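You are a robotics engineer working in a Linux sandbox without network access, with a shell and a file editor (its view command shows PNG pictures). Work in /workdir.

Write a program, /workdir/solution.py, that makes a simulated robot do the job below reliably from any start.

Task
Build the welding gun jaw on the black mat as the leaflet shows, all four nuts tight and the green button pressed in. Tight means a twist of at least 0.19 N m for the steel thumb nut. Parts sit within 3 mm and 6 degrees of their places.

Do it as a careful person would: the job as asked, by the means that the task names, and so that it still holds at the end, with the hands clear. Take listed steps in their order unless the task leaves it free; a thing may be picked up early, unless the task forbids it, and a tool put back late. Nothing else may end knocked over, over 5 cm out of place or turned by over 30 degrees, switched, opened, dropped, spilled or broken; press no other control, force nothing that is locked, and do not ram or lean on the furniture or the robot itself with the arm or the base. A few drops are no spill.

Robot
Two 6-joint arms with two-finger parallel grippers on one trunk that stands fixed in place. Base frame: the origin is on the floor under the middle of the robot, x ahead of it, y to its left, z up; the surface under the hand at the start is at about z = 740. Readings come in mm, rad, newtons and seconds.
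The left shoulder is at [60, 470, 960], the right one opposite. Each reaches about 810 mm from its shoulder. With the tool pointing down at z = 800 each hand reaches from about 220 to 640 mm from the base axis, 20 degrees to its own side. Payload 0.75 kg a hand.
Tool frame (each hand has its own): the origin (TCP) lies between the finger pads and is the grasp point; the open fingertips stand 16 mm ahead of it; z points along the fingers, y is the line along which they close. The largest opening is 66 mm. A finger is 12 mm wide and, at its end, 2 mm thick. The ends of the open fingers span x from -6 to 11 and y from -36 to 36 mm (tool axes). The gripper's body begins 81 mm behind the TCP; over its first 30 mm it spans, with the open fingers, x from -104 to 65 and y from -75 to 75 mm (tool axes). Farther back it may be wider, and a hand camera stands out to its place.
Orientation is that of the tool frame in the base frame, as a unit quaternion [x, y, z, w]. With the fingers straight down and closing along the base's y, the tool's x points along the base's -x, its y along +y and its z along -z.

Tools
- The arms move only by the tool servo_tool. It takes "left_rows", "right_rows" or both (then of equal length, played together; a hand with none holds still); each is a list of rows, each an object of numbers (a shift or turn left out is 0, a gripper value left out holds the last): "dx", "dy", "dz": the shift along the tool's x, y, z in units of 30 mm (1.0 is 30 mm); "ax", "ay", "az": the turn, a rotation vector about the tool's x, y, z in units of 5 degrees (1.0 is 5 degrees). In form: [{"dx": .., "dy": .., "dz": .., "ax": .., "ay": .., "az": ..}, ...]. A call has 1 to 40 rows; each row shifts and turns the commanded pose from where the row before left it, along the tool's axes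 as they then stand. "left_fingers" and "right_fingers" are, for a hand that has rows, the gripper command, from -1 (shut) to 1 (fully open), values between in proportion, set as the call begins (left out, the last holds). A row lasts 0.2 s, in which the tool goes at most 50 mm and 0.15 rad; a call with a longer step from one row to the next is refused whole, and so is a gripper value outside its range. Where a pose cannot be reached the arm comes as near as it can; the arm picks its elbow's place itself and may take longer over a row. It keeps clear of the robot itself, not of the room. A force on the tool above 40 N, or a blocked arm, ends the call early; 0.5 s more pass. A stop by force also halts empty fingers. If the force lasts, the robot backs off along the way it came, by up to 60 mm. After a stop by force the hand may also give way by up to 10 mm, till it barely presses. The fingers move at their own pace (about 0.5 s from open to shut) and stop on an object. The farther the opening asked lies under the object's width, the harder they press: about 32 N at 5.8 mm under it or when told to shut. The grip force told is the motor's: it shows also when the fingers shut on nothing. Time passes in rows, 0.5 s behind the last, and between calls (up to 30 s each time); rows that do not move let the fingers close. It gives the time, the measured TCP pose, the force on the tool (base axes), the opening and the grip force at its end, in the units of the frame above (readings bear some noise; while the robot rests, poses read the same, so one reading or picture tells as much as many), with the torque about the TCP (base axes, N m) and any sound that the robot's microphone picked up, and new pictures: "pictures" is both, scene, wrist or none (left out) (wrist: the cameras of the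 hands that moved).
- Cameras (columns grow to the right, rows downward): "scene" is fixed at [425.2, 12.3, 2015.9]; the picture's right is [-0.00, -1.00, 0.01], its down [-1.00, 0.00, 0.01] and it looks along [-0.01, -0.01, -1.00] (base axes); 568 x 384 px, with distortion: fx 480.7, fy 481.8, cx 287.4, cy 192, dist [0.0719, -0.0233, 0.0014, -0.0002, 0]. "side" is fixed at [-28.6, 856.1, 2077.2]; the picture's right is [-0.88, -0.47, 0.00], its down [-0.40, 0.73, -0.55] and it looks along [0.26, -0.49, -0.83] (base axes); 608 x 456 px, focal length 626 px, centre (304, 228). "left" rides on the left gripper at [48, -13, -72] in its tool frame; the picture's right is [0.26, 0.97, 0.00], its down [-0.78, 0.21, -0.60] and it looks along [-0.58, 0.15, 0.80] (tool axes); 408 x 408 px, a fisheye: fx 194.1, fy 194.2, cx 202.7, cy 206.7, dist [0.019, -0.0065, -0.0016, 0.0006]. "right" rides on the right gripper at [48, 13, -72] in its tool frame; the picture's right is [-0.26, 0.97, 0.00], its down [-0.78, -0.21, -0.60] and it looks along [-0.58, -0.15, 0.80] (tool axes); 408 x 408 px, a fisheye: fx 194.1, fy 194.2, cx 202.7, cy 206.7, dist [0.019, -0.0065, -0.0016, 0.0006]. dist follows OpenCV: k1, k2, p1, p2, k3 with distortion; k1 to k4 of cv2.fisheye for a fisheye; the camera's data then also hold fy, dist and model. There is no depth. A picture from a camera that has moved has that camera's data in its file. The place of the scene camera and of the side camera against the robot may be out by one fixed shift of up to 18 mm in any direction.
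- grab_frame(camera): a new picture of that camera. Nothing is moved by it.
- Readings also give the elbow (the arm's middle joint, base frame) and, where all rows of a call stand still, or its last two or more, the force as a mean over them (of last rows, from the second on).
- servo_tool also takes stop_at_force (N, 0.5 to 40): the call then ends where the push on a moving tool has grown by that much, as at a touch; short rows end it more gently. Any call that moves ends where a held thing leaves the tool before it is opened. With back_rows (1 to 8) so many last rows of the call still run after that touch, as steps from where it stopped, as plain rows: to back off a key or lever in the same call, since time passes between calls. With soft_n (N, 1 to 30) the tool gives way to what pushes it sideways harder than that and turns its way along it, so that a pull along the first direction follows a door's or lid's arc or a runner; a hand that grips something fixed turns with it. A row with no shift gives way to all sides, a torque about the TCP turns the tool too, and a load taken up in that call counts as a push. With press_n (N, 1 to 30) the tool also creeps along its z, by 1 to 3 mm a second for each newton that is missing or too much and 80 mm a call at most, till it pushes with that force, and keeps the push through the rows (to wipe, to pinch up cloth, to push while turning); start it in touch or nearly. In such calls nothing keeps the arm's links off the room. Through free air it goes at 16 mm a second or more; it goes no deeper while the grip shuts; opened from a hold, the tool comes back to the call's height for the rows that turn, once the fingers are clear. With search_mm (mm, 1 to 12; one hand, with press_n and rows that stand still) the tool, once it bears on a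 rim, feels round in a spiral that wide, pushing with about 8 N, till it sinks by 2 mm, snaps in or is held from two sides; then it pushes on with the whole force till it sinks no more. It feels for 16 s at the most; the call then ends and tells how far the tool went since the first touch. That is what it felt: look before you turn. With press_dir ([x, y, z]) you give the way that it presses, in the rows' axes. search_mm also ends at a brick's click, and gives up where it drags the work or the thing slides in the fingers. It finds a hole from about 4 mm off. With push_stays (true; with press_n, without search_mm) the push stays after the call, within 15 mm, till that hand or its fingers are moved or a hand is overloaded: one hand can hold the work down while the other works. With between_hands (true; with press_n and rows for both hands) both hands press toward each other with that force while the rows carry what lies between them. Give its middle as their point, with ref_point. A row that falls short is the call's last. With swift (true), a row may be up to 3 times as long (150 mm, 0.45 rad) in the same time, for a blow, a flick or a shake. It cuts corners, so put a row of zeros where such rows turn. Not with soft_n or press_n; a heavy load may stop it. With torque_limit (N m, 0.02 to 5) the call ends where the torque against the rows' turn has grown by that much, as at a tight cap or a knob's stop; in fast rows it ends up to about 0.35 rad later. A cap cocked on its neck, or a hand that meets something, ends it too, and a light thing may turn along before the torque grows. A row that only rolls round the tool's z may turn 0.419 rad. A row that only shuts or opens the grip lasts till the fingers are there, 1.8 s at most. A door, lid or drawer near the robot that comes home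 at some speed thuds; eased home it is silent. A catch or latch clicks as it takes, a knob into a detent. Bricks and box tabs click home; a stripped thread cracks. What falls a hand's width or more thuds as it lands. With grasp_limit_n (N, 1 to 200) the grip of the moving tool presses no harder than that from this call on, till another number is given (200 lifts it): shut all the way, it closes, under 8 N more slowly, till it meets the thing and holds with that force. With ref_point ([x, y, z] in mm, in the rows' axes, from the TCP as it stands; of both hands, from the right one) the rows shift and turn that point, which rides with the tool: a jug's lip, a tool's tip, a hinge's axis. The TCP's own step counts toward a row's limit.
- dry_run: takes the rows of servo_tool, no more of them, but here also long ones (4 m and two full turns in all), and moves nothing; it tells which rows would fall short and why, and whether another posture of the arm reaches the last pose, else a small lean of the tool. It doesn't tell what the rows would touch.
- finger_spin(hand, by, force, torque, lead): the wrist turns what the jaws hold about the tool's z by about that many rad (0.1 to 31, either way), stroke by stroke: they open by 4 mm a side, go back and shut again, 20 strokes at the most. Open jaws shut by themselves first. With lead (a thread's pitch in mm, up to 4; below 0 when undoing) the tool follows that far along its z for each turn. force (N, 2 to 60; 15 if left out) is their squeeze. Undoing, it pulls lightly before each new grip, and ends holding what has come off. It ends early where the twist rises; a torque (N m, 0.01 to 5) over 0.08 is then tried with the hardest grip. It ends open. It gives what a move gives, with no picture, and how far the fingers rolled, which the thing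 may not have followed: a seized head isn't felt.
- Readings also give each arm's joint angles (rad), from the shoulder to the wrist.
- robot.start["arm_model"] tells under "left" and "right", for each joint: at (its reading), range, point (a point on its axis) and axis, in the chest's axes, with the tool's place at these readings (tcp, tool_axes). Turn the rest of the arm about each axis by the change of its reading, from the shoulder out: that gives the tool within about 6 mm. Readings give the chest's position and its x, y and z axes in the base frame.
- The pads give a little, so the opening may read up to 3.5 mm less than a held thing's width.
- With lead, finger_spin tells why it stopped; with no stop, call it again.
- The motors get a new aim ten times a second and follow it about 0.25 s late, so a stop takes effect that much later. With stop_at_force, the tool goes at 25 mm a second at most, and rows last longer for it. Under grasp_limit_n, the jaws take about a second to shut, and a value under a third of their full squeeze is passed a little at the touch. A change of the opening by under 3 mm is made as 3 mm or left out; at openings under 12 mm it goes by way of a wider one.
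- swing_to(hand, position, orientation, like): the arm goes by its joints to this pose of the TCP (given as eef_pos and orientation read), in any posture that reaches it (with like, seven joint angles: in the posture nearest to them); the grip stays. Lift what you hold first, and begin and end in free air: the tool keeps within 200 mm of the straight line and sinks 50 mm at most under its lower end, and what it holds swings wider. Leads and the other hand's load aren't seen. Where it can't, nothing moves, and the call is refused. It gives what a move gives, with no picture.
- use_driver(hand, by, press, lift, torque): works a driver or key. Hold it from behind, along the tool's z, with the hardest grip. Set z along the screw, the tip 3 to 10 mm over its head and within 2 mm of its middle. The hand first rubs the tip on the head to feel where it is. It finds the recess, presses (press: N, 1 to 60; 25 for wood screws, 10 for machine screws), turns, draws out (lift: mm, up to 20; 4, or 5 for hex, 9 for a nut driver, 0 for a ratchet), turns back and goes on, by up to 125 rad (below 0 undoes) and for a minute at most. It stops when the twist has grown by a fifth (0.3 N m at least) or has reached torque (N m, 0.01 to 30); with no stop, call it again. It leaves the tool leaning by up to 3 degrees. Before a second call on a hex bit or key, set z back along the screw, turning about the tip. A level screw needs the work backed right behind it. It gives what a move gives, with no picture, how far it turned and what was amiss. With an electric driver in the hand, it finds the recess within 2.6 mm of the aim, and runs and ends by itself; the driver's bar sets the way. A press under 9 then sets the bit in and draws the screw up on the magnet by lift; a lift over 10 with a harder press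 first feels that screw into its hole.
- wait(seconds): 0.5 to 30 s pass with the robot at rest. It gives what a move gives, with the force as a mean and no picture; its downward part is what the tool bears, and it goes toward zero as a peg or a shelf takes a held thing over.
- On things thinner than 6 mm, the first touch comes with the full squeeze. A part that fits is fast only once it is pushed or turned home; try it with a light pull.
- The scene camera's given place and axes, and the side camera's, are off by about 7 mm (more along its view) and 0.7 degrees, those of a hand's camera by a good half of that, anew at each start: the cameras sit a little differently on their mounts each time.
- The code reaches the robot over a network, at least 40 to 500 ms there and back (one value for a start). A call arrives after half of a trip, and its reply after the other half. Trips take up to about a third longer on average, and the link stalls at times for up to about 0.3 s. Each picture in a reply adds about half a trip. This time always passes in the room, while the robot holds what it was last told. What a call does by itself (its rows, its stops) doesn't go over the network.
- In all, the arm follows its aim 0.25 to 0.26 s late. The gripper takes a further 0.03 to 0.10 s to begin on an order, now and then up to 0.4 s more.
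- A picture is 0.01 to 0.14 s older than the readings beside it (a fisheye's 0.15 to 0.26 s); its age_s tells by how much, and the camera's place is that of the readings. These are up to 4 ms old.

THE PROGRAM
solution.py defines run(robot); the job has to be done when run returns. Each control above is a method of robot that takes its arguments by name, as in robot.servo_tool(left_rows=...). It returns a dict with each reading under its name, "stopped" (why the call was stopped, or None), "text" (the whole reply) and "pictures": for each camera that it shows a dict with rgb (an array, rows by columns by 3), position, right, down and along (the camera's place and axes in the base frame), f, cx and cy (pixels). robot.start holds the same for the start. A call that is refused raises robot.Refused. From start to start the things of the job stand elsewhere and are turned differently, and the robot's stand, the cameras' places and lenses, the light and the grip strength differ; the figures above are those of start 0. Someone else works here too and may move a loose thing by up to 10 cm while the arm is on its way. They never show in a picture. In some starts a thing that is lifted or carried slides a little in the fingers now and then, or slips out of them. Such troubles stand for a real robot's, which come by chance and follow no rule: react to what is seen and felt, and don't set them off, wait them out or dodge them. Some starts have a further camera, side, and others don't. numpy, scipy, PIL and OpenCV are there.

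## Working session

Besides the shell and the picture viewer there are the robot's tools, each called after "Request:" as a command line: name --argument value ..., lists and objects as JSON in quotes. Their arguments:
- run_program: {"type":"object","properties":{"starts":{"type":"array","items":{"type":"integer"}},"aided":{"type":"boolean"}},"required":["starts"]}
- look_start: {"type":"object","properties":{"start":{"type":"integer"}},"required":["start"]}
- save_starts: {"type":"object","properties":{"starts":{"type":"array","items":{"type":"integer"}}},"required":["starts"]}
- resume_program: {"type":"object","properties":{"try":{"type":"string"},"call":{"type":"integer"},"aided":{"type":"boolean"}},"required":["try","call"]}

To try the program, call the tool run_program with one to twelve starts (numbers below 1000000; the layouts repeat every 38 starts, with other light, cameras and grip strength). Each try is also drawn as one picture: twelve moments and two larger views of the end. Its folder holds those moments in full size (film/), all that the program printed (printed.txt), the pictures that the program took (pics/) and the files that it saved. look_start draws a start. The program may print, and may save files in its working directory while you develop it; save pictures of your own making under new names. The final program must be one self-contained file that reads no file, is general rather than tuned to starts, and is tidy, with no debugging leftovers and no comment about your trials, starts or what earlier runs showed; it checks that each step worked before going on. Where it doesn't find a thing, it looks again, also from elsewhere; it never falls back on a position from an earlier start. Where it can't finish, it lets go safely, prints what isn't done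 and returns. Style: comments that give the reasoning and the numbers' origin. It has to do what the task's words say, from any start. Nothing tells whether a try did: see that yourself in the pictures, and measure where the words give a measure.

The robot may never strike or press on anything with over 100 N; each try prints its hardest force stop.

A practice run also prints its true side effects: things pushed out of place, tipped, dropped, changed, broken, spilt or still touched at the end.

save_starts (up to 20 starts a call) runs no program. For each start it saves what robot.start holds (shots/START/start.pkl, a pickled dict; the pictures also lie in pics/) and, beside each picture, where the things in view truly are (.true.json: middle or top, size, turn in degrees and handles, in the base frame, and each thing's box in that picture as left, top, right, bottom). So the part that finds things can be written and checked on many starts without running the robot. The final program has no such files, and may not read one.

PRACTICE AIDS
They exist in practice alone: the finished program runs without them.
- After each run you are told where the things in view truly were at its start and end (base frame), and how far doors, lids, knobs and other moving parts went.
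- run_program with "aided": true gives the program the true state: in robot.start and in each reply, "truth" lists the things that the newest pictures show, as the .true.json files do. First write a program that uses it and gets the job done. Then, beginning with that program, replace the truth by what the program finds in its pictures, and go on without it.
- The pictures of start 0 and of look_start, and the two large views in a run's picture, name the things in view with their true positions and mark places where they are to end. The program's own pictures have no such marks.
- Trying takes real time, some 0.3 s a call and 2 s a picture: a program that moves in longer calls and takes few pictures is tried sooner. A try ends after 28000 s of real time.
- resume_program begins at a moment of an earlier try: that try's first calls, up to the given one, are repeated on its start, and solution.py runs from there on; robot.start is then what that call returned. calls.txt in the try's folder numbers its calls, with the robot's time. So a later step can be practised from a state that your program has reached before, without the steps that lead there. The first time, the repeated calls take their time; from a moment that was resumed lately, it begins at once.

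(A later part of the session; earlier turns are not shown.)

```bash
cd /workdir && cat src/a_geometry* src/b_camera* src/c_parts*
```

```text
import itertools

import cv2
import numpy as np
from scipy.spatial import ConvexHull

# ----------------------------------------------------------------------------------------------
# Rigid motions. Lengths are mm, angles rad, poses 4 x 4 matrices.
# ----------------------------------------------------------------------------------------------
X, Y, Z = np.eye(3)
DEG = np.pi / 180
TABLE = 740.0  # the bench top, from the task's description


def norm(v):
    return np.linalg.norm(v, axis=-1)


def unit(v):
    v = np.asarray(v, float)
    return v / (norm(v)[..., None] + 1e-12)


def wrap(angle):
    return (angle + np.pi) % (2 * np.pi) - np.pi


def rot(v):
    return cv2.Rodrigues(np.asarray(v, float))[0]


def rotvec(R):
    v = np.array([R[2, 1] - R[1, 2], R[0, 2] - R[2, 0], R[1, 0] - R[0, 1]]) / 2
    s, c = norm(v), (np.trace(R[:3, :3]) - 1) / 2
    if s < 1e-6 and c < 0:
        return cv2.Rodrigues(np.ascontiguousarray(R[:3, :3]))[0].ravel()
    return v * (np.arctan2(s, c) / s if s > 1e-12 else 1.0)


def angle_between(a, b):
    return np.arctan2(norm(np.cross(a, b)), np.dot(a, b))


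def turn_onto(a, b):
    """The least rotation that takes direction a onto b."""
    axis = np.cross(a, b)
    if norm(axis) < 1e-9:
        axis = np.cross(a, X if abs(unit(a)[0]) < 0.9 else Y)
    return rot(unit(axis) * angle_between(a, b))


def pose(p=(0, 0, 0), R=None):
    T = np.eye(4)
    T[:3, 3] = p
    if R is not None:
        T[:3, :3] = R
    return T


def flat_pose(x, y, z, yaw=0.0):
    return pose((x, y, z), rot(Z * yaw))


def inverse(T):
    return pose(-T[:3, :3].T @ T[:3, 3], T[:3, :3].T)


def apply(T, points):
    return np.asarray(points, float) @ T[:3, :3].T + T[:3, 3]


def shifted(T, by):
    return pose(T[:3, 3] + by, T[:3, :3])


def nudged(T, step):
    """T shifted by step[:3] and turned by step[3:] about its own origin, in the outer axes."""
    return pose(T[:3, 3] + step[:3], rot(step[3:]) @ T[:3, :3])


def gap(T, U):
    """The step for which nudged(T, step) is U."""
    return np.r_[U[:3, 3] - T[:3, 3], rotvec(U[:3, :3] @ T[:3, :3].T)]


def heading(T):
    return np.arctan2(T[1, 0], T[0, 0])


def cross_matrix(v):
    return np.array([[0, -v[2], v[1]], [v[2], 0, -v[0]], [-v[1], v[0], 0.0]])


# ----------------------------------------------------------------------------------------------
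# Shapes: unions of convex solids, with the lines that a camera sees of them.
# ----------------------------------------------------------------------------------------------
class Piece:
    """One convex solid or one mark on a face.

    planes: rows (n, d), inside where n.x <= d.   creases: rows (point, tangent, n1, n2) along the
    edges between two faces.   limbs: rows (axis point, axis, radius) of round walls, whose outline
    depends on the viewer.   skin: rows (point, normal) on the surface.
    """

    def __init__(self, paint, planes=None, creases=(), limbs=(), skin=(), bore=None):
        self.paint, self.planes, self.bore = paint, planes, bore
        self.creases = np.vstack(creases) if len(creases) else np.zeros((0, 12))
        self.limbs = np.vstack(limbs) if len(limbs) else np.zeros((0, 7))
        self.skin = np.vstack(skin) if len(skin) else np.zeros((0, 6))


def columns(points, *others):
    return np.hstack([points] + [np.broadcast_to(o, (len(points), np.shape(o)[-1])) for o in others])


def along(a, b, step, least=1):
    n = max(least, int(norm(b - a) / step + 0.37))
    return a + (np.arange(n)[:, None] + 0.5) / n * (b - a)


def circle(axis, n):
    u = unit(np.cross(axis, Y if abs(axis[1]) < 0.9 else X))
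    a = (np.arange(n)[:, None] + 0.5) * 2 * np.pi / n
    return np.cos(a) * u + np.sin(a) * np.cross(axis, u)


def prism(lower, upper, paint, step=4.0):
    """The solid between two level, convex, anticlockwise rings of corners."""
    lower, upper = np.array(lower, float), np.array(upper, float)
    sides = unit(np.cross(np.roll(lower, -1, 0) - lower, upper - lower))
    planes = np.vstack([np.c_[sides, (sides * lower).sum(1)], [*Z, upper[0, 2]], [*-Z, -lower[0, 2]]])
    creases, skin = [], []
    for i, side in enumerate(sides):
        j = (i + 1) % len(sides)
        for ring, face in ((lower, -Z), (upper, Z)):
            creases.append(columns(along(ring[i], ring[j], step), unit(ring[j] - ring[i]), side, face))
        creases.append(columns(along(lower[i], upper[i], step), unit(upper[i] - lower[i]), side, sides[i - 1]))
        for a in along(lower[i], upper[i], 1.5 * step):
            b = lower[j] + (upper[j] - lower[j]) * (a[2] - lower[0, 2]) / (upper[0, 2] - lower[0, 2])
            skin.append(columns(along(a, b, 1.5 * step), side))
    for ring, face in ((lower, -Z), (upper, Z)):
        low, high = ring.min(0), ring.max(0)
        grid = (along(low * X, high * X, 1.5 * step)[:, None] + along(low * Y, high * Y, 1.5 * step)).reshape(-1, 3) + low * Z
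        skin.append(columns(grid[(grid @ sides.T < planes[:-2, 3] - 1).all(1)], face))
    return Piece(paint, planes, creases, skin=skin)


def slab(outline, z0, z1, paint, step=4.0):
    return prism([(x, y, z0) for x, y in outline], [(x, y, z1) for x, y in outline], paint, step)


def rectangle(x0, x1, y0, y1, z):
    y0, y1 = sorted((y0, y1))
    return [(x0, y0, z), (x1, y0, z), (x1, y1, z), (x0, y1, z)]


def box(x0, x1, y0, y1, z0, z1, paint, step=4.0):
    return prism(rectangle(x0, x1, y0, y1, z0), rectangle(x0, x1, y0, y1, z1), paint, step)


def rod(a, b, radius, paint, rims=(True, True), step=2.5):
    a, b = np.array(a, float), np.array(b, float)
    axis = unit(b - a)
    sides = circle(axis, 10)
    planes = np.vstack([np.c_[sides, sides @ a + radius * np.cos(np.pi / 10)], [*axis, axis @ b], [*-axis, -axis @ a]])
    out = circle(axis, max(12, int(2 * np.pi * radius / step + 0.37)))
    creases, skin = [], [columns(c + radius * sides, sides) for c in along(a, b, 2 * step)]
    for end, face, has_rim in ((a, -axis, rims[0]), (b, axis, rims[1])):
        if has_rim:
            creases.append(columns(end + radius * out, np.cross(axis, out), out, face))
            skin += [columns(end + share * radius * sides, face) for share in (0.3, 0.78)]
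    return Piece(paint, planes, creases, [columns(along(a, b, step, 2), axis, [radius])], skin)


def post(x, y, z0, z1, diameter, paint, rims=(True, True)):
    return rod((x, y, z0), (x, y, z1), diameter / 2, paint, rims)


def tube(path, radius, paint):
    return [rod(a, b, radius, paint, (False, False), 4.0) for a, b in zip(path, path[1:])]


def hole(x, y, z0, z1, diameter, through=True):
    out = circle(Z, max(12, int(np.pi * diameter / 2.5 + 0.37)))
    faces = ((z1, Z), (z0, -Z)) if through else ((z1, Z),)
    creases = [columns((x, y, z) + diameter / 2 * out, np.cross(Z, out), n, n) for z, n in faces]
    return Piece("hole", creases=creases, bore=(x, y, z0, z1, diameter / 2))


def lump(points, paint):
    """The convex hull of some points, as an obstacle without lines of its own."""
    faces = ConvexHull(points).equations * [1, 1, 1, -1]
    _, first = np.unique(np.round(faces, 4), axis=0, return_index=True)
    piece = Piece(paint, faces[first])
    piece.corners = np.array(points, float)
    return piece


class Shape:
    def __init__(self, *pieces):
        self.pieces = pieces
        self.bores = [p.bore for p in pieces if p.bore]
        self.creases = np.vstack([p.creases for p in pieces])
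        self.limbs = np.vstack([p.limbs for p in pieces])
        self.crease_piece = np.concatenate([np.full(len(p.creases), i) for i, p in enumerate(pieces)])
        self.limb_piece = np.concatenate([np.full(len(p.limbs), i) for i, p in enumerate(pieces)])
        solids = [p.planes for p in pieces if p.planes is not None]
        most = max(map(len, solids))
        self.planes = np.array([np.vstack([s, np.repeat(s[:1], most - len(s), 0)]) for s in solids])
        skin = np.vstack([p.skin for p in pieces])
        paint = np.concatenate([np.full(len(p.skin), p.paint, object) for p in pieces])
        bare = self.depth(skin[:, :3] + 0.8 * skin[:, 3:]) > 0
        for x, y, _, _, radius in self.bores:
            bare &= norm(skin[:, :2] - (x, y)) > radius + 0.7
        self.skin, self.paint = skin[bare], paint[bare]
        self.cloud = np.vstack([skin[:, :3], self.creases[:, :3]] + [getattr(p, "corners", np.zeros((0, 3))) for p in pieces])
        self.middle = (self.cloud.min(0) + self.cloud.max(0)) / 2
        self.radius = norm(self.cloud - self.middle).max()

    def depth(self, points):
        """Distance to the nearest solid, below zero inside (an underestimate off corners)."""
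        heights = points @ self.planes[..., :3].reshape(-1, 3).T - self.planes[..., 3].ravel()
        return heights.reshape(len(points), *self.planes.shape[:2]).max(2).min(1)

    def sunk(self, points, depth):
        """Which points lie at least this deep in a solid (below zero: that near to one), and not in a hole."""
        inside = self.depth(points) < -depth
        for x, y, _, _, radius in self.bores:
            inside &= norm(points[:, :2] - (x, y)) > radius + depth
        return inside

    def hides(self, points, eye, margin=-0.35):
        """Which points lie behind or in a solid as seen from eye (all in the shape's frame)."""
        hidden = np.zeros(len(points), bool)
        sight = eye - points
        share = np.clip(((self.middle - points) * sight).sum(1) / (sight ** 2).sum(1), 0, 1)
        near = norm(points + share[:, None] * sight - self.middle) < self.radius + abs(margin) + 1
        if near.any():
            normals, size = self.planes[..., :3].reshape(-1, 3).T, (near.sum(), *self.planes.shape[:2])
            room = (self.planes[..., 3].ravel() + margin - points[near] @ normals).reshape(size)
            rate = (sight[near] @ normals).reshape(size)
            share = room / np.where(np.abs(rate) < 1e-9, 1e-9, rate)
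            enters = np.where(rate < -1e-9, share, 0).max(2)
            leaves = np.where(rate >= -1e-9, share, 1).min(2)
            hidden[near] = (np.maximum(enters, 0) < np.minimum(leaves, 1)).any(1)
        return hidden

    def lines(self, eye):
        """Points, tangents, outward directions, piece numbers and is-outline flags facing eye."""
        P, T, N1, N2 = np.split(self.creases, 4, 1)
        sight = unit(eye - P)
        front1, front2 = (sight * N1).sum(1) > 0.02, (sight * N2).sum(1) > 0.02
        C, A, r = self.limbs[:, :3], self.limbs[:, 3:6], self.limbs[:, 6:]
        towards = eye - C
        towards -= (towards * A).sum(1, keepdims=True) * A
        sine = np.minimum(r / (norm(towards)[:, None] + 1e-9), 1)
        forward, aside = unit(towards) * sine, np.cross(A, unit(towards)) * np.sqrt(1 - sine ** 2)
        outside = sine[:, 0] < 0.9
        return dict(
            points=np.vstack([P, C + r * (forward + aside), C + r * (forward - aside)]),
            tangents=np.vstack([T, A, A]),
            outward=np.vstack([N1 + N2, forward + aside, forward - aside]),
            piece=np.r_[self.crease_piece, self.limb_piece, self.limb_piece],
            outline=np.r_[front1 != front2, outside, outside],
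            facing=np.r_[front1 | front2, outside, outside])


# ----------------------------------------------------------------------------------------------
# Pictures
# ----------------------------------------------------------------------------------------------
def some(table, keep):
    return {name: column[keep] for name, column in table.items()}


def log_colours(rgb):
    logs = np.log(rgb.astype(np.float32) + 8)
    return logs @ np.array([[1, -1, 0], [0, -1, 1], [1 / 3] * 3], np.float32).T


def edge_field(tones, clarity):
    """Clarity times (cos, sin) of twice the edge's direction at each pixel, thinned to the edge's middle."""
    gx, gy = (cv2.Sobel(tones, cv2.CV_32F, dx, 1 - dx, ksize=3) / 8 for dx in (1, 0))
    xx, yy, xy = (gx * gx).sum(-1), (gy * gy).sum(-1), (gx * gy).sum(-1)
    power = xx + yy + 1e-6
    weight = clarity(np.sqrt(power)) / cv2.dilate(power, np.ones((3, 3)))
    return np.stack([(xx - yy) * weight, 2 * xy * weight], -1).astype(np.float32)


def doubled(directions):
    x, y = np.moveaxis(directions, -1, 0)
    return np.stack([x * x - y * y, 2 * x * y], -1)


class View:
    """A picture with its lens and its pose T (columns: right, down, along)."""
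    # Brightness and two colour differences; colour counts double, since shadows hardly change it.
    MIX = np.array([[0.33, 0.34, 0.33], [1.0, 0.0, -1.0], [-0.6, 1.2, -0.6]], np.float32)

    def __init__(self, picture):
        self.rgb = np.asarray(picture["rgb"])
        self.told = pose(picture["position"], self.nearest_rotation(picture))
        self.frame = None  # the filter's estimate of the pose, once there is one
        self.used = set()  # the things whose edges in this picture the filter has had
        self.focal = np.array([picture["f"], picture.get("fy", picture["f"])])
        self.centre = np.array([picture["cx"], picture["cy"]])
        self.fisheye = picture.get("model") == "fisheye"
        self.dist = np.asarray(picture.get("dist", np.zeros(5)), float)
        self.screens = []  # (shape, pose in the camera's frame, margin) of the camera's own gripper
        self.tones = self.rgb.astype(np.float32) @ self.MIX.T
        # Most of a picture is even, so its usual slope is the grain that an edge has to stand out of.
        middle = cv2.blur(self.tones[40:200, 100:300], (3, 1))
        self.grain = float(np.percentile(norm(middle[2:] - middle[:-2]) / 2, 40))

    @staticmethod
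    def nearest_rotation(picture):
        u, _, vt = np.linalg.svd(np.array([picture["right"], picture["down"], picture["along"]], float).T)
        return u @ vt

    @property
    def T(self):
        return self.told if self.frame is None else self.frame.T

    @property
    def eye(self):
        return self.T[:3, 3]

    def pixels(self, points):
        T = self.T
        q = (points - T[:3, 3]) @ T[:3, :3]
        k = self.dist
        if self.fisheye:
            r = np.hypot(q[..., 0], q[..., 1]) + 1e-9
            t = np.minimum(np.arctan2(r, q[..., 2]), 1.5)
            t2 = t * t
            xy = q[..., :2] * (t * (1 + t2 * (k[0] + t2 * (k[1] + t2 * (k[2] + t2 * k[3])))) / r)[..., None]
        else:
            x, y = (np.clip(q[..., i] / np.maximum(q[..., 2], 1), -1.2, 1.2) for i in (0, 1))
            r2 = x * x + y * y
            s = 1 + r2 * (k[0] + r2 * (k[1] + r2 * k[4]))
            xy = np.stack([x * s + 2 * k[2] * x * y + k[3] * (r2 + 2 * x * x),
                           y * s + k[2] * (r2 + 2 * y * y) + 2 * k[3] * x * y], -1)
        return xy * self.focal + self.centre

    def rays(self, pixels):
        xy, k = (np.asarray(pixels, float) - self.centre) / self.focal, self.dist
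        if self.fisheye:
            r = t = norm(xy) + 1e-9
            for _ in range(5):
                t2 = t * t
                t = r / (1 + t2 * (k[0] + t2 * (k[1] + t2 * (k[2] + t2 * k[3]))))
            q = np.concatenate([xy * (np.sin(t) / r)[..., None], np.cos(t)[..., None]], -1)
        else:
            bare = xy
            for _ in range(5):
                r2 = (bare ** 2).sum(-1, keepdims=True)
                bare = xy / (1 + r2 * (k[0] + r2 * (k[1] + r2 * k[4])))
            q = unit(np.concatenate([bare, np.ones_like(bare[..., :1])], -1))
        return q @ self.T[:3, :3].T

    def on_level(self, pixels, z):
        rays = self.rays(pixels)
        return self.eye + rays * ((z - self.eye[2]) / np.minimum(rays[..., 2], -0.02))[..., None]

    def inside(self, pixels, border=3):
        height, width = self.rgb.shape[:2]
        ok = ((pixels > border) & (pixels < (width - 1 - border, height - 1 - border))).all(-1)
        if self.fisheye:  # the lens's image circle ends 62 degrees off its axis
            ok &= norm((pixels - self.centre) / self.focal) < 1.07 - border / self.focal[0]
        return ok

    def sees(self, points, others=()):
        """Which points are in the picture and not behind the gripper or one of others (shape, pose)."""
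        ok = self.inside(self.pixels(points))
        screens = [(shape, self.T @ T, margin) for shape, T, margin in self.screens]
        for shape, T, margin in screens + [(shape, T, -0.35) for shape, T in others]:
            if ok.any():
                back = inverse(T)
                ok[ok] = ~shape.hides(apply(back, points[ok]), apply(back, self.eye), margin)
        return ok

    def lines_of(self, shape, T):
        """The lines of a shape at pose T that face this camera, in the base frame."""
        lines = shape.lines(apply(inverse(T), self.eye))
        lines.update(points=apply(T, lines["points"]), tangents=lines["tangents"] @ T[:3, :3].T, outward=lines["outward"] @ T[:3, :3].T)
        return some(lines, lines["facing"] & (norm(np.cross(lines["tangents"], unit(lines["points"] - self.eye))) > 0.2))

    def across(self, points, tangents):
        """Pixels, their lines' normals in the picture, and px along that normal per mm of shift."""
        at = self.pixels(points)
        slopes = (self.pixels(points[:, None] + 0.05 * np.eye(3)) - at[:, None]) / 0.05
        run = unit(np.einsum("nij,ni->nj", slopes, tangents))
        normals = run[:, ::-1] * (1, -1)
        return at, normals, np.einsum("nij,nj->ni", slopes, normals)

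    @staticmethod
    def sample(image, pixels):
        flat = pixels.reshape(-1, 2).astype(np.float32)
        count = len(flat)
        flat = np.vstack([flat, np.zeros((-count % 256 or 0, 2), np.float32)]).reshape(-1, 256, 2)
        if not count:
            return np.zeros(pixels.shape[:-1] + image.shape[2:], image.dtype)
        values = cv2.remap(image, flat, None, cv2.INTER_LINEAR, borderMode=cv2.BORDER_REPLICATE)
        return values.reshape(-1, *image.shape[2:])[:count].reshape(pixels.shape[:-1] + image.shape[2:])

    def edges_near(self, at, normals, reach, most=3):
        """Offsets (px) and clarity (0 to 1) of the clearest edges that cross each normal within reach."""
        steps = np.arange(-2 * int(reach) - 4, 2 * int(reach) + 5) / 2
        spots = at[:, None] + steps[:, None] * normals[:, None]
        run = normals[:, None, ::-1] * (1, -1)
        profile = sum(self.sample(self.tones, spots + k * run) for k in (-1, 0, 1)) / 3
        slope = norm(profile[:, 3:] - profile[:, :-3]) / 1.5
        steps = (steps[3:] + steps[:-3]) / 2
        before, here, after = slope[:, :-2], slope[:, 1:-1], slope[:, 2:]
        peaks = np.where((here >= before) & (here > after), here, 0)
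        exact = steps[1:-1] + 0.25 * (before - after) / np.minimum(before - 2 * here + after, -1e-6)
        order = np.argsort(-peaks, 1)[:, :most]
        return np.take_along_axis(exact, order, 1), self.clarity(np.take_along_axis(peaks, order, 1))

    def clarity(self, slope):
        return np.clip((slope - 1.0 - 1.8 * self.grain) / (7 + 2 * self.grain), 0, 1)


# ----------------------------------------------------------------------------------------------
# The parts, as measured in hand-camera pictures. Rounded edges make small parts look about 0.4 mm
# thinner than they are; the sizes here are the ones that a picture shows. A part's frame has its
# origin under its main hole; when built in, x points to the robot's right, y away from it, z up.
# ----------------------------------------------------------------------------------------------
STUDS = dict(A=(0.0, 0.0), B=(95.0, 0.0), P=(120.0, 50.0), C=(-5.0, 100.0))
LEVER_HOLE, BUTTON_HOLE = (120.0, 100.0), (50.0, 95.0)
STUD_TOP = 62.0
PLATE = [(-25, -16.6), (130, -16.6), (147.8, 1.2), (147.8, 66.6), (95.3, 119), (-10, 119), (-25, 104)]
TRAY_PEGS = [(-85 + 50 * k, 12) for k in range(3)] + [(-86, -38.5)] + [(-80 + 53 * k, -90) for k in range(4)]
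TRAY_STANDS = [(-75, 75, 25), (0, 75, 25), (75, 75, 15), (75, 20, 15)]  # bars: middle and half length


class Kind:
    """A sort of thing. rests: the rotations in which it lies still on a level top.

    Turned parts have a profile of (z0, z1, diameter) steps; any turn about their z is as good as another.
    """

    def __init__(self, name, pieces, count=1, profile=None, grips=(), two_faced=False, rests=(np.eye(3),), mass=0.0):
        self.name, self.count, self.profile, self.grips, self.two_faced, self.mass = name, count, profile, grips, two_faced, mass
        self.shape = Shape(*pieces)
        self.rests = list(rests)
        self.height = self.shape.cloud[:, 2].max()

    def resting(self, R, x, y, level):
        """The pose with rotation R whose middle is over (x, y) and whose lowest point is on level."""
        middle = R @ self.shape.middle
        return pose((x - middle[0], y - middle[1], level - (self.shape.cloud @ R[2]).min()), R)


def turned(name, count, profile, bore, paint, leans):
    """A turned part; leans are the angles of its axis from upright at which it rests."""
    widest = max(profile, key=lambda step: step[2])
    pieces = [post(0, 0, z0, z1, d, paint, (True, d == widest[2])) for z0, z1, d in profile]
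    pieces += [hole(0, 0, 0, profile[-1][1], bore)] if bore else []
    return Kind(name, pieces, count, profile, two_faced=len(profile) == 1, rests=[rot(Y * a * DEG) for a in leans])


def copper(path, tip):
    """A bent copper tube at half the block's height, and the brass tip at its end."""
    path = [np.array([x, y, 9.0]) for x, y in path + [tip]]
    return tube(path[:-1], 7.8, "copper") + tube(path[-2:], 7.3, "brass")


def sheet_on_stand(width, height, lean):
    """A sheet that leans back from its lower edge; only its own four edges count as lines."""
    depth = height * np.sin(lean)
    wedge = prism(rectangle(-width / 2, width / 2, 0, depth + 30, 0),
                  rectangle(-width / 2, width / 2, depth, depth + 2, height * np.cos(lean)), "paper", 12)
    wedge.creases = wedge.creases[wedge.creases[:, :3] @ wedge.planes[0, :3] > -0.1]
    return wedge


# Grips of the parts that are not turned: a point between the pads, and the width along y there.
BASE = Kind("base plate", [slab(PLATE, 0, 8, "blue")] + [post(x, y, 8, STUD_TOP, 7.4, "steel") for x, y in STUDS.values()])
MAT = Kind("mat", [box(-175, 175, -90, 90, 0, 1.8, "black", 9)])
TRAY = Kind("tray", [box(-110, 110, -115, 115, 0, 17.6, "grey", 7), hole(-25, -38.4, 0, 17.6, 6.7, False),
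                     hole(45, -38.4, 0, 17.6, 12.7, False)] + [post(x, y, 17.6, 23.3, 6.2, "grey", (False, True)) for x, y in TRAY_PEGS]
            + [box(x - 6, x + 6, y - half, y + half, 17.6, 25.8, "grey") for x, y, half in TRAY_STANDS])
RACK = Kind("rack", [box(x - 6, x + 6, -48, 48, 0, 12, "grey") for x in (-30, 30)] + [box(-24, 24, -3, 3, 0, 6, "grey")])
LEAFLET = Kind("leaflet", [sheet_on_stand(420, 297, 30 * DEG)])
STRIP = Kind("brown strip", [box(-65, 65, -14.9, 14.9, 0, 6, "brown"), hole(-47.5, 0, 0, 6, 14.2), hole(47.5, 0, 0, 6, 14.2)],
             2, grips=[((x, 0, 3), 30) for x in (0, -12, 12)], two_faced=True)
STRAIGHT = Kind("straight arm", [box(-17.4, 135, -14.9, 14.9, 0, 17.6, "steel"), hole(0, 0, 0, 17.6, 13.8), hole(95, 0, 0, 17.6, 13.8)]
                + copper([(135, 0), (252, 0), (261, 4), (264, 13)], (264, 27)), grips=[((x, 0, 9), 30) for x in (106,)], mass=0.42)
HOOKED = Kind("hooked arm", [slab([(-71, -16), (31, -16), (35, -12), (35, 12), (31, 16), (-71, 16), (-75, 12), (-75, -12)], 0, 17.6, "steel"),
                             hole(0, 0, 0, 17.6, 18.6), box(-11, 11, 15, 60, 0, 5.8, "steel"), hole(0, 50, 0, 5.8, 6.3)]
              + copper([(35, 0), (52, 2), (80, 28), (96, 35), (114, 37), (130, 31), (140, 20), (141, 8)], (141, -7)),
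              grips=[((x, 0, 9), 32) for x in (23,)], mass=0.4)
CYLINDER = Kind("air cylinder", [box(16, 26, -13.5, 13.5, 0, 27.4, "black", 3), box(26, 77, -12.3, 12.3, 1.4, 26, "steel", 3),
                                 box(77, 87.5, -13.5, 13.5, 0, 27.4, "black", 3), post(0, 0, 0, 11.5, 21.8, "black"), hole(0, 0, 0, 11.5, 9.6),
                                 post(125, 0, 12, 20, 17, "steel"), hole(125, 0, 12, 20, 8), rod((87.5, 0, 15), (117, 0, 15), 2.9, "steel", (False, False))],
                grips=[((x, 0, 14), 25) for x in (52, 44, 60)], rests=[rot(X * a * np.pi / 2) for a in (0, 1, -1, 2)], mass=0.12)
TOP = Kind("handle plate", [slab(PLATE, 0, 7.7, "blue"), box(31.4, 86.6, 39, 57.2, 7.7, 38.5, "black"), hole(*BUTTON_HOLE, 0, 7.7, 12.2)]
           + [hole(x, y, 0, 7.7, 8.6) for x, y in STUDS.values()], grips=[((59, 48, 23), 19)], mass=0.4)
WHITE_WASHER = turned("white washer", 2, [(0, 6, 48)], 18.4, "white", [0])
BROWN_WASHER = turned("brown washer", 2, [(0, 5, 24)], 9, "brown", [0])
BUSH = turned("brass bush", 1, [(0, 29.5, 17.5)], 8.6, "brass", [0, 90])
SLEEVE = turned("white sleeve", 2, [(0, 29.7, 12.7)], 8, "white", [0, 90])
SPACER = turned("black spacer", 1, [(0, 17.6, 17.5)], 9, "black", [0, 90])
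NUT = turned("thumb nut", 4, [(0, 4.6, 17), (4.6, 15.4, 24.2)], 9, "steel", [0, 90, 180])
PIN = turned("link pin", 1, [(0, 14, 5.6), (14, 22.6, 13.6)], None, "steel", [0, 74, 90, 180])
BUTTON = turned("green button", 1, [(0, 6.8, 11.3), (6.8, 17, 19.6)], None, "green", [0, 90, 180])
SMALL = (BUSH, SLEEVE, SPACER, NUT, PIN, BUTTON, WHITE_WASHER, BROWN_WASHER)
MOVABLE = SMALL + (STRIP, STRAIGHT, HOOKED, CYLINDER, TOP)

# The gripper in the tool frame, measured from its own camera and from the other hand's. The
# fingers (y from half the opening) taper to a tip 10 mm wide whose middle is at x = 3.4.
TIP_Z, PAD_X = 17.8, 3.4
FINGERS = {side: Shape(prism(rectangle(-22.1, 19.8, side * 5.6, side * 26.8, -40), rectangle(-1.5, 8.3, 0, side * 1.9, TIP_Z), "black", 2.5),
                       rod((16.7, side * 6, -48.5), (16.7, side * 25.7, -48.5), 10.7, "black"),
                       box(-29, 21, side * 5.6, side * 26, -75, -40, "black", 8)) for side in (1, -1)}
BODY = Shape(box(-23, 23, -47, 47, -81, -64, "black", 9), box(-23, 23, -75, 75, -111, -81, "black", 9),
             box(-25, 25, -25, 25, -215, -111, "black", 12), box(-108, -23, -24, 24, -138, -78, "black", 12))
LENS_BOX = Shape(box(-12, 12, -12, 12, -24, -1, "black", 6))
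PLATFORM = Shape(box(-300, 182, -610, 610, 770, 835, "black", 60))  # the robot's own, in the base frame

# How each paint looks beside the bench's wood: log(red / green), log(blue / green) and log brightness,
# less the wood's. Given are a face that looks up, a wall in the shade, and the scatter about them.
PAINTS = dict(
    wood=((0, 0, 0.08), (0.03, -0.04, -0.45), (0.04, 0.06, 0.15)),
    black=((-0.18, 0.29, -0.75), (0, 0.05, -1.9), (0.08, 0.14, 0.22)),
    blue=((-0.45, 0.6, -0.2), (-0.65, 0.72, -1.5), (0.13, 0.1, 0.25)),
    brass=((0, -0.42, 0), (0.18, -0.85, -0.9), (0.1, 0.17, 0.3)),
    brown=((0.15, 0.13, -0.38), (0.2, 0.03, -1.1), (0.07, 0.08, 0.2)),
    copper=((0.29, -0.16, -0.1), (0.37, -0.24, -0.7), (0.09, 0.11, 0.3)),
    green=((-0.97, -0.29, -0.5), (-0.66, -0.46, -1.3), (0.25, 0.18, 0.3)),
    grey=((-0.22, 0.32, 0.08), (-0.12, 0.23, -0.9), (0.04, 0.06, 0.15)),
    steel=((-0.21, 0.3, 0.42), (-0.03, 0.08, -0.55), (0.06, 0.09, 0.25)),
    white=((-0.2, 0.28, 0.4), (-0.1, 0.19, -0.35), (0.05, 0.07, 0.2)),
    paper=((-0.12, 0.17, 0.1), (-0.3, 0.35, -0.7), (0.08, 0.09, 0.25)))
```

```bash
cd /workdir && cat src/d_belief* src/e_arm*
```

```text
# ----------------------------------------------------------------------------------------------
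# What is known: one Kalman filter over the arms' errors, the cameras' mounts and all things' poses
# ----------------------------------------------------------------------------------------------
def spread(mm, degrees):
    """Covariance of a pose from standard deviations (one number or three each)."""
    return np.diag(np.r_[np.broadcast_to(mm, 3), np.broadcast_to(degrees, 3) * DEG] ** 2)


def carry(lever):
    """Takes a small shift and turn at one point of a body to the point lever away."""
    M = np.eye(6)
    M[:3, 3:] = -cross_matrix(lever)
    return M


def both(R):
    return np.kron(np.eye(2), R)


class Frame:
    """An uncertain pose, given in a parent frame or in the base frame."""

    def __init__(self, belief, T, covariance, parent=None):
        self.belief, self.local, self.parent = belief, T, parent
        belief.add(self, covariance)

    @property
    def T(self):
        return self.local if self.parent is None else self.parent.T @ self.local

    def absorb(self, step):
        self.local = nudged(self.local, step)

    def slopes(self):
        """Shift and turn of this frame in the base frame for a step in the filter's state."""
        if self.parent is None:
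            J = np.zeros((6, len(self.belief.P)))
            J[:, self.slot] = np.eye(6)
            return J
        outer = self.parent.T
        J = carry(outer[:3, :3] @ self.local[:3, 3]) @ self.parent.slopes()
        J[:, self.slot] += both(outer[:3, :3])
        return J

    def slopes_against(self, other):
        return self.slopes() - carry(self.T[:3, 3] - other.T[:3, 3]) @ other.slopes()

    def hang_on(self, parent):
        """From now on this frame moves with parent (None: it stays where it is)."""
        T = self.T
        J = self.slopes() if parent is None else both(parent.T[:3, :3].T) @ self.slopes_against(parent)
        self.belief.replace(self, J)
        self.local, self.parent = T if parent is None else inverse(parent.T) @ T, parent

    def loosen(self, covariance):
        self.belief.P[self.slot, self.slot] += covariance

    def reset(self, T, covariance, parent=None):
        self.belief.replace(self, np.zeros((6, len(self.belief.P))))
        self.local, self.parent = T, parent
        self.loosen(covariance)


class Thing(Frame):
    def __init__(self, belief, kind, T, covariance, parent=None):
        super().__init__(belief, T, covariance, parent)
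        self.kind, self.shape = kind, kind.shape
        self.sure = True  # its pose is good enough to steady a picture by
        self.built = False

    @property
    def middle(self):
        return apply(self.T, self.shape.middle)

    @property
    def cloud(self):
        return apply(self.T, self.shape.cloud)

    def wobble(self, mm, degrees):
        """A covariance for this thing; a turned part's spin about its own axis never shows, so it gets none."""
        keep = np.eye(6)
        if self.kind.profile:
            keep[3:, 3:] -= np.outer(self.local[:3, 2], self.local[:3, 2])
        return keep @ spread(mm, degrees) @ keep


class Belief:
    def __init__(self):
        self.P = np.zeros((0, 0))
        self.members = []
        self.random = np.random.default_rng(0)

    def add(self, member, covariance):
        n = len(self.P)
        member.slot, member.prior = slice(n, n + len(covariance)), covariance
        self.P = np.pad(self.P, (0, len(covariance)))
        self.P[member.slot, member.slot] = covariance
        self.members.append(member)

    def remove(self, member):
        self.members.remove(member)
        keep = np.delete(np.arange(len(self.P)), member.slot)
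        self.P, n = self.P[np.ix_(keep, keep)], 0
        for other in self.members:
            size = other.slot.stop - other.slot.start
            other.slot, n = slice(n, n + size), n + size

    def replace(self, member, J):
        """The member's error becomes J times the present state's."""
        rows = J @ self.P
        rows[:, member.slot] = rows @ J.T
        self.P[member.slot], self.P[:, member.slot] = rows, rows.T

    def absorb(self, step):
        for member in self.members:
            member.absorb(step[member.slot])

    def observe(self, J, miss, sigma):
        """A direct measurement: J times the state's error equals miss, give or take sigma."""
        PJ = self.P @ J.T
        gain = np.linalg.solve(J @ PJ + np.diag(np.broadcast_to(sigma, len(J)) ** 2), PJ.T).T
        self.P -= gain @ PJ.T
        self.absorb(gain @ miss)

    def snapshot(self, frame):
        """A new frame that keeps frame's present pose, and still gains from all that is learned later."""
        copy = Frame(self, np.eye(4), np.zeros((6, 6)), frame)
        copy.hang_on(None)
        return copy


class Match:
    """Fits the lines of some things to the edges in some pictures; keep() then teaches the filter.

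    sightings: (view, thing, lines) triples. The unknowns are the shift and turn of each thing
    against each view, with the covariance that the filter gives them.
    """
    FLOOR = spread(0.12, 0.12)  # what lens and model errors leave open, however many edges agree

    def __init__(self, belief, sightings):
        self.belief, self.sightings = belief, sightings
        self.A = np.vstack([thing.slopes_against(view.frame) for view, thing, _ in sightings])
        self.C = self.A @ belief.P @ self.A.T
        self.steps = np.zeros(len(self.A))
        self.lay()

    def lay(self):
        """Projects the lines as the present steps have them."""
        self.laid = []
        for (view, thing, lines), step in zip(self.sightings, self.steps.reshape(-1, 6)):
            R, origin = rot(step[3:]), thing.T[:3, 3]
            arms = (lines["points"] - origin) @ R.T
            at, normals, g = view.across(origin + step[:3] + arms, lines["tangents"] @ R.T)
            # Points closer than 3 px see the same pixels; inner edges are fainter than outlines.
            weights = np.minimum(1, norm(g)) * np.where(lines["outline"], 1, 0.7)
            self.laid.append((view, at, normals, np.c_[g, np.cross(arms, g)], weights))

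    def search(self, width=1.0):
        """Random search through all that the covariance allows, narrowing round the best draws."""
        values, vectors = np.linalg.eigh(self.C * width ** 2)
        L = vectors * np.sqrt(np.maximum(values, 0))
        G = np.vstack([J @ L[6 * k:6 * k + 6] for k, (*_, J, _) in enumerate(self.laid)])
        _, sizes, basis = np.linalg.svd(G / np.sqrt(len(G)), full_matrices=False)
        basis = basis[sizes > 0.25][:12]
        if not len(basis) or norm(sizes) < 0.7:
            return
        G, reach = G @ basis.T, int(np.clip(3 * norm(sizes) + 3, 6, 36))
        pick = self.belief.random.permutation(len(G))[:500]
        offsets, clarity, weights = (np.concatenate(c)[pick] for c in zip(*(
            (*view.edges_near(at, normals, reach, 7), w) for view, at, normals, _, w in self.laid)))
        G, grid = G[pick].astype(np.float32), np.arange(-2 * reach, 2 * reach + 1, dtype=np.float32) / 2
        elite = np.zeros((1, len(basis)))
        blurs = np.geomspace(np.clip(norm(sizes) / 3, 1, 3), 0.8, 5)
        for blur, count, jitter in zip(blurs, (2500, 900, 700, 500, 400), (1, 0.3, 0.15, 0.08, 0.04)):
            merit = (clarity[..., None] * np.exp(-0.5 * ((offsets[..., None] - grid) / blur) ** 2)).max(1)
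            merit = (merit - merit.mean(1, keepdims=True)) * weights[:, None]
            draws = elite[np.arange(count) % len(elite)] + self.belief.random.normal(size=(count, len(basis))) * np.minimum(
                1, jitter * sizes[0] / sizes[:len(basis)]) ** 0.5 * jitter ** 0.5
            draws[:len(elite)] = elite
            cells = np.clip(np.rint(2 * draws.astype(np.float32) @ G.T).astype(np.int32) + 2 * reach, 0, 4 * reach)
            scores = merit[np.arange(len(G)), cells].sum(1) - 0.6 * (draws ** 2).sum(1)
            elite = draws[np.argsort(-scores)[:int(4 + 16 * jitter)]]
        self.steps = L @ basis.T @ elite[0]
        self.lay()

    def refine(self, blurs=(1.6, 1.2, 0.8, 0.6)):
        """Gauss-Newton steps on the nearest clear edges, those far off counting less and less."""
        size = len(self.C)
        for blur in blurs:
            self.H, self.b, self.support = np.zeros((size, size)), np.zeros(size), []
            for k, (view, at, normals, J, weights) in enumerate(self.laid):
                offsets, clarity = view.edges_near(at, normals, 4, 3)
                best = (clarity * np.exp(-0.125 * (offsets / blur) ** 2)).argmax(1)[:, None]
                miss, clarity = (np.take_along_axis(a, best, 1)[:, 0] for a in (offsets, clarity))
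                w = weights * clarity / (1 + (miss / blur) ** 2) ** 2 / 0.6 ** 2
                cell = slice(6 * k, 6 * k + 6)
                H, b = J.T @ (J * w[:, None]), J.T @ (w * (miss + J @ self.steps[cell]))
                soften = np.linalg.inv(np.eye(6) + H @ self.FLOOR)
                self.H[cell, cell], self.b[cell] = soften @ H, soften @ b
                self.support.append((weights @ (clarity * (abs(miss) < 1.2)), weights.sum()))
            self.pull = np.linalg.solve(np.eye(size) + self.H @ self.C, self.b)
            self.steps = self.C @ self.pull
            self.lay()
        return self

    def share(self, thing=None):
        """The share of the lines (of one thing) that have a clear edge on them."""
        found, total = np.sum([s for s, (_, t, _) in zip(self.support, self.sightings) if thing in (None, t)], 0)
        return found / (total + 1e-9)

    def surprise(self):
        """How many standard deviations the fit lies from what was believed."""
        return np.sqrt(max(self.pull @ self.steps, 0))

    def keep(self):
        PA = self.belief.P @ self.A.T
        P = self.belief.P - PA @ np.linalg.solve(np.eye(len(self.C)) + self.H @ self.C, self.H) @ PA.T
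        self.belief.P = (P + P.T) / 2
        self.belief.absorb(PA @ self.pull)
        for view, thing, _ in self.sightings:
            view.used.add(thing)


# ----------------------------------------------------------------------------------------------
# The arms. Link lengths and ranges are those of robot.start["arm_model"].
# ----------------------------------------------------------------------------------------------
ELBOW = np.array([59.55, 0, 300])
UPPER_ARM, KINK, FOREARM, HAND = norm(ELBOW), np.arctan2(ELBOW[0], ELBOW[2]), 300.0, 199.8
# A little inside the ranges, and away from a straight elbow or wrist, where rows fall short.
LOWEST = np.array([-170, -95, 11.2 + 19, -120, 14, -168]) * DEG
HIGHEST = np.array([170, 66, 165, 120, 121, 168]) * DEG
OPEN = 66.0
DOWN = np.diag([-1.0, 1, -1])


class Trouble(Exception):
    """A step has not worked; whoever catches this looks again."""


def quaternion_to_matrix(q):
    q = unit(q) * np.sign(q[3] or 1)
    return rot(unit(q[:3]) * 2 * np.arctan2(norm(q[:3]), q[3]))


def matrix_to_quaternion(R):
    v = rotvec(R)
    return [*(unit(v) * np.sin(norm(v) / 2)), np.cos(norm(v) / 2)]


class Tool(Frame):
    """Where a tool truly is, given its joint readings.

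    The readings miss the truth by six joint offsets, four joints' sag under gravity and a shifted,
    tilted shoulder mount. What these leave (about 1 mm) is this frame's own error, which holds
    nearby and fades as the arm moves on.
    """
    LOCAL = spread(0.9, 0.22)

    class Errors:
        def __init__(self, belief):
            self.values = np.zeros(16)
            belief.add(self, np.diag(np.r_[np.array([1.8, 1.8, 1.8, 2.5, 2, 2, 0.5, 0.5, 0.5, 0.5]) * DEG, 3, 3, 3, [0.4 * DEG] * 3] ** 2))

        def absorb(self, step):
            self.values += step

    def __init__(self, belief, shoulder, q):
        super().__init__(belief, None, self.LOCAL)
        self.shoulder, self.q, self.rest, self.errors = shoulder, q, np.zeros(6), self.Errors(belief)
        self.payload = 0.0  # kg between the fingers
        self.absorb(np.zeros(6))

    def chain(self, q):
        """The pose that joint angles q give a flawless arm, and each joint's place and axis."""
        waist = rot(Z * q[0])
        upper = waist @ rot(Y * q[1])
        lower = upper @ rot(Y * q[2])
        rolled = lower @ rot(Z * q[3])
        R = rolled @ rot(Y * q[4]) @ rot(Z * q[5])
        elbow = self.shoulder + upper @ ELBOW
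        wrist = elbow + FOREARM * lower[:, 2]
        return (pose(wrist + HAND * R[:, 2], R), np.array([self.shoulder, self.shoulder, elbow, wrist, wrist, wrist]),
                np.array([Z, waist[:, 1], upper[:, 1], lower[:, 2], rolled[:, 1], R[:, 2]]))

    def solve(self, T):
        """The flawless arm's joint angles for one or many poses, elbow up (straight if out of reach)."""
        x, y, z = np.moveaxis(T[..., :3, 3] - HAND * T[..., :3, 2] - self.shoulder, -1, 0)
        bend = np.arccos(np.clip((x * x + y * y + z * z - UPPER_ARM ** 2 - FOREARM ** 2) / (2 * UPPER_ARM * FOREARM), -1, 1))
        waist = np.arctan2(y, x)
        pitch = np.arctan2(np.hypot(x, y), z) - np.arctan2(FOREARM * np.sin(bend), UPPER_ARM + FOREARM * np.cos(bend)) + bend
        side = np.stack([-np.sin(waist), np.cos(waist), 0 * waist], -1)
        ahead = np.stack([np.cos(waist) * np.sin(pitch), np.sin(waist) * np.sin(pitch), np.cos(pitch)], -1)
        M = np.stack([np.cross(side, ahead), side, ahead], -2) @ T[..., :3, :3]
        return np.stack([waist, pitch - bend - KINK, bend + KINK, np.arctan2(M[..., 1, 2], M[..., 0, 2]),
                         np.arccos(np.clip(M[..., 2, 2], -1, 1)), np.arctan2(M[..., 2, 1], -M[..., 2, 0])], -1)

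    def loads(self, q, links=1.0):
        """Gravity's torque (N m) on each joint, from the payload and about 0.8, 0.8 and 1 kg in the three links."""
        T, places, axes = self.chain(q)
        centres = np.array([(places[1] + places[2]) / 2, (places[2] + places[3]) / 2, (places[3] + T[:3, 3]) / 2, T[:3, 3]])
        masses = np.c_[links * np.array([[0, 0, 0], [0.8, 0.8, 1], [0, 0.8, 1], [0, 0, 1], [0, 0, 1], [0, 0, 0]]), np.full(6, self.payload)]
        moments = masses @ centres - masses.sum(1, keepdims=True) * places
        return 9.8e-3 * (moments[:, 0] * axes[:, 1] - moments[:, 1] * axes[:, 0])

    def bent(self, q):
        return self.errors.values[:6] + np.r_[0, self.errors.values[6:10], 0] * self.loads(q)

    def mount(self):
        return nudged(pose(self.shoulder), self.errors.values[10:]) @ pose(-self.shoulder)

    def truly(self, q):
        return nudged(self.mount() @ self.chain(q + self.bent(q))[0], self.rest)

    def readings_for(self, T):
        """The joint readings at which the tool is truly at T."""
        q = self.solve(inverse(self.mount()) @ nudged(T, -self.rest))
        return q - self.bent(q)

    def slack(self, T):
        """How far (rad) the joints stay inside their working ranges at one or many poses; below 0 is out of reach."""
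        q = self.solve(inverse(self.mount()) @ T)
        read = q - self.bent(self.q)
        return np.minimum(np.minimum(read - LOWEST, HIGHEST - read).min(-1), q[..., 2] - LOWEST[2])

    def absorb(self, step):
        self.rest = self.rest + step
        self.known = None

    @property
    def T(self):
        if self.known is None:
            self.known = self.truly(self.q)
        return self.known

    def slopes(self):
        J = super().slopes()
        T, places, axes = self.chain(self.q + self.bent(self.q))
        joints = np.c_[np.cross(axes, T[:3, 3] - places), axes].T
        J[:, self.errors.slot] = np.c_[joints, (joints * self.loads(self.q))[:, 1:5], carry(T[:3, 3] - self.shoulder)]
        return J

    def moved_to(self, q):
        way = norm(q - self.q)
        if way > 1e-4:
            stays = np.exp(-way / (30 * DEG))
            J = np.zeros((6, len(self.belief.P)))
            J[:, self.slot] = stays * np.eye(6)
            self.belief.replace(self, J)
            # The second term is the encoders' step of 0.088 degrees.
            self.loosen((1 - stays ** 2) * self.LOCAL + spread(0.2, 0.04))
            self.q, self.rest, self.known = q, stays * self.rest, None


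class Arm:
    """Moves one hand to true poses, allowing for the joints' friction."""

    def __init__(self, robot, belief, side):
        self.robot, self.side = robot, side
        self.sign = 1 if side == "left" else -1
        start = robot.start
        self.tool = Tool(belief, np.array([60.0, 470 * self.sign, 960]), self.angles(start))
        told = pose(start[side + "_eef_pos"], quaternion_to_matrix(start[side + "_orientation"]))
        self.lens_box = inverse(told) @ View(start["pictures"][side]).told
        self.camera = Frame(belief, self.lens_box, spread((3.2, 2.5, 3.8), 0.35), self.tool)
        self.wood = None  # the bench's colour in this camera
        self.aim = None  # the commanded pose, while it is known
        self.learned, self.droop = np.zeros((2, 6)), np.zeros(6)
        self.lean = np.zeros(6)  # which way each joint was last drawn
        self.held = None
        self.opening = OPEN
        self.read(start)

    def angles(self, reply):
        q = np.array(reply[self.side + "_joint angles"])[[0, 1, 3, 4, 5, 6]]
        return q * [-self.sign, 1, 1, -self.sign, 1, -self.sign]

    def read(self, reply):
        self.reply = reply
        self.tool.moved_to(self.angles(reply))
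        self.width = reply[self.side + "_width"]
        self.force = np.array(reply.get(self.side + "_mean force") or reply[self.side + "_force"])
        if reply.get("stopped"):
            self.aim = None
        return reply

    @property
    def T(self):
        return self.tool.T

    @property
    def q(self):
        return self.tool.q

    def radial(self, place):
        """The level direction from the shoulder to a place."""
        return unit((place - self.tool.shoulder) * (1, 1, 0))

    def within_reach(self, T):
        """T, drawn towards the shoulder as far as the elbow needs it."""
        for _ in range(60):
            if self.tool.solve(inverse(self.tool.mount()) @ T)[2] > LOWEST[2]:
                break
            T = shifted(T, -3 * self.radial(T[:3, 3] - HAND * T[:3, 2]))
        return T

    def pieces(self, opening):
        """The gripper's shapes with their poses in the tool frame."""
        return [(FINGERS[s], pose((0, s * opening / 2, 0))) for s in (1, -1)] + [(BODY, np.eye(4)), (LENS_BOX, self.lens_box)]

    def play(self, q):
        """Reading minus command of each joint while its angle rises (row 0) or falls (row 1).

        Friction holds a joint anywhere between the two, and grows with the load that it lifts.
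        """
        load = self.tool.loads(q)
        rising = [-0.12, 0.22, -0.1, -0.13, -0.12, -0.2]
        falling = [0.18, 0.55 + 0.24 * load[1], 0.8, 0.13, 0.25, 0.2]
        # The motors allow for the links' weight, but not for the payload's.
        yielding = self.tool.loads(q, 0) * (0, 0.2, 0.4, 0.6, 0.6, 0)
        return (np.array([rising, falling]) + yielding) * DEG + self.learned + self.droop

    def command_for(self, q, before):
        """The commanded joint angles that draw the joints from before to q.

        A joint that hardly has to move keeps its side of the play, since crossing it jolts the arm.
        """
        rising, falling = self.play(q)
        self.lean = np.clip(self.lean + (q - before) / (0.05 * DEG), -1, 1)
        return q - (rising + falling) / 2 - self.lean * (rising - falling) / 2

    def learn(self, q, before):
        """After a free move from before towards q: mends the play of the joints that have moved."""
        miss = np.clip(self.q - q, -0.8 * DEG, 0.8 * DEG) * (abs(self.lean) == 1) * (abs(self.q - before) > 0.15 * DEG)
        self.learned[(self.lean < 0).astype(int), range(6)] += 0.2 * miss
        self.droop += 0.3 * miss

    def rows(self, aims, pace):
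        """Rows that take the command through these poses, at most pace mm or pace / 300 rad each."""
        rows = []
        for aim in aims:
            step = gap(self.aim, aim)
            count = int(max(norm(step[:3]) / pace, norm(step[3:]) / min(pace / 300, 0.14))) + 1
            for _ in range(count):
                R = self.aim[:3, :3]
                rows.append(dict(zip(("dx", "dy", "dz", "ax", "ay", "az"), map(float, np.r_[step[:3] / 30 @ R, step[3:] / (5 * DEG) @ R] / count))))
                self.aim = nudged(self.aim, step / count)
        return rows

    def servo(self, rows, opening=None, **options):
        if opening is not None:
            self.opening = float(np.clip(opening, 0, OPEN))
            options[self.side + "_fingers"] = 2 * self.opening / OPEN - 1
        return self.read(self.robot.servo_tool(**{self.side + "_rows": rows}, **options))

    def swing(self, q):
        """Goes to joint readings q by an absolute order, which also makes the command known again."""
        q = self.command_for(q, self.q)
        aim = self.tool.chain(q)[0]
        like = np.insert(q * [-self.sign, 1, 1, -self.sign, 1, -self.sign], 2, 0)
        self.aim = aim
        self.read(self.robot.swing_to(hand=self.side, position=list(map(float, aim[:3, 3])),
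                                      orientation=list(map(float, matrix_to_quaternion(aim[:3, :3]))), like=list(map(float, like))))

    def follow(self, path, pace=45, picture=False, free=True, **options):
        """Follows a path of joint readings; free says that nothing will touch the hand on the way."""
        if self.aim is None:  # after a stop the command is the measured pose
            self.aim, self.lean = self.tool.chain(self.q)[0], np.zeros(6)
        start = self.q
        rows = self.rows([self.tool.chain(self.command_for(q, before))[0] for q, before in zip(path, [start] + list(path))], pace)
        rows += [{}] * (2 if picture else 1)  # a fisheye's picture is up to 0.26 s old
        while rows:
            call, rows = rows[:40], rows[40:]
            reply = self.servo(call, pictures="wrist" if picture and not rows else "none", **options)
            if reply["stopped"]:
                raise Trouble(f"the {self.side} hand was stopped: {reply['stopped']}")
        if free and len(path):
            self.learn(path[-1], start)
        return reply

    def line(self, *poses, step=20.0):
        """Joint readings along straight ways through these true poses, at most step mm apart."""
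        path = []
        for T, U in zip((self.T,) + poses, poses):
            way = gap(T, U)
            count = int(max(norm(way[:3]) / step, norm(way[3:]) / max(step / 200, 0.05))) + 1
            path += [self.tool.readings_for(self.within_reach(nudged(T, way * (k + 1) / count))) for k in range(count)]
        return path
```

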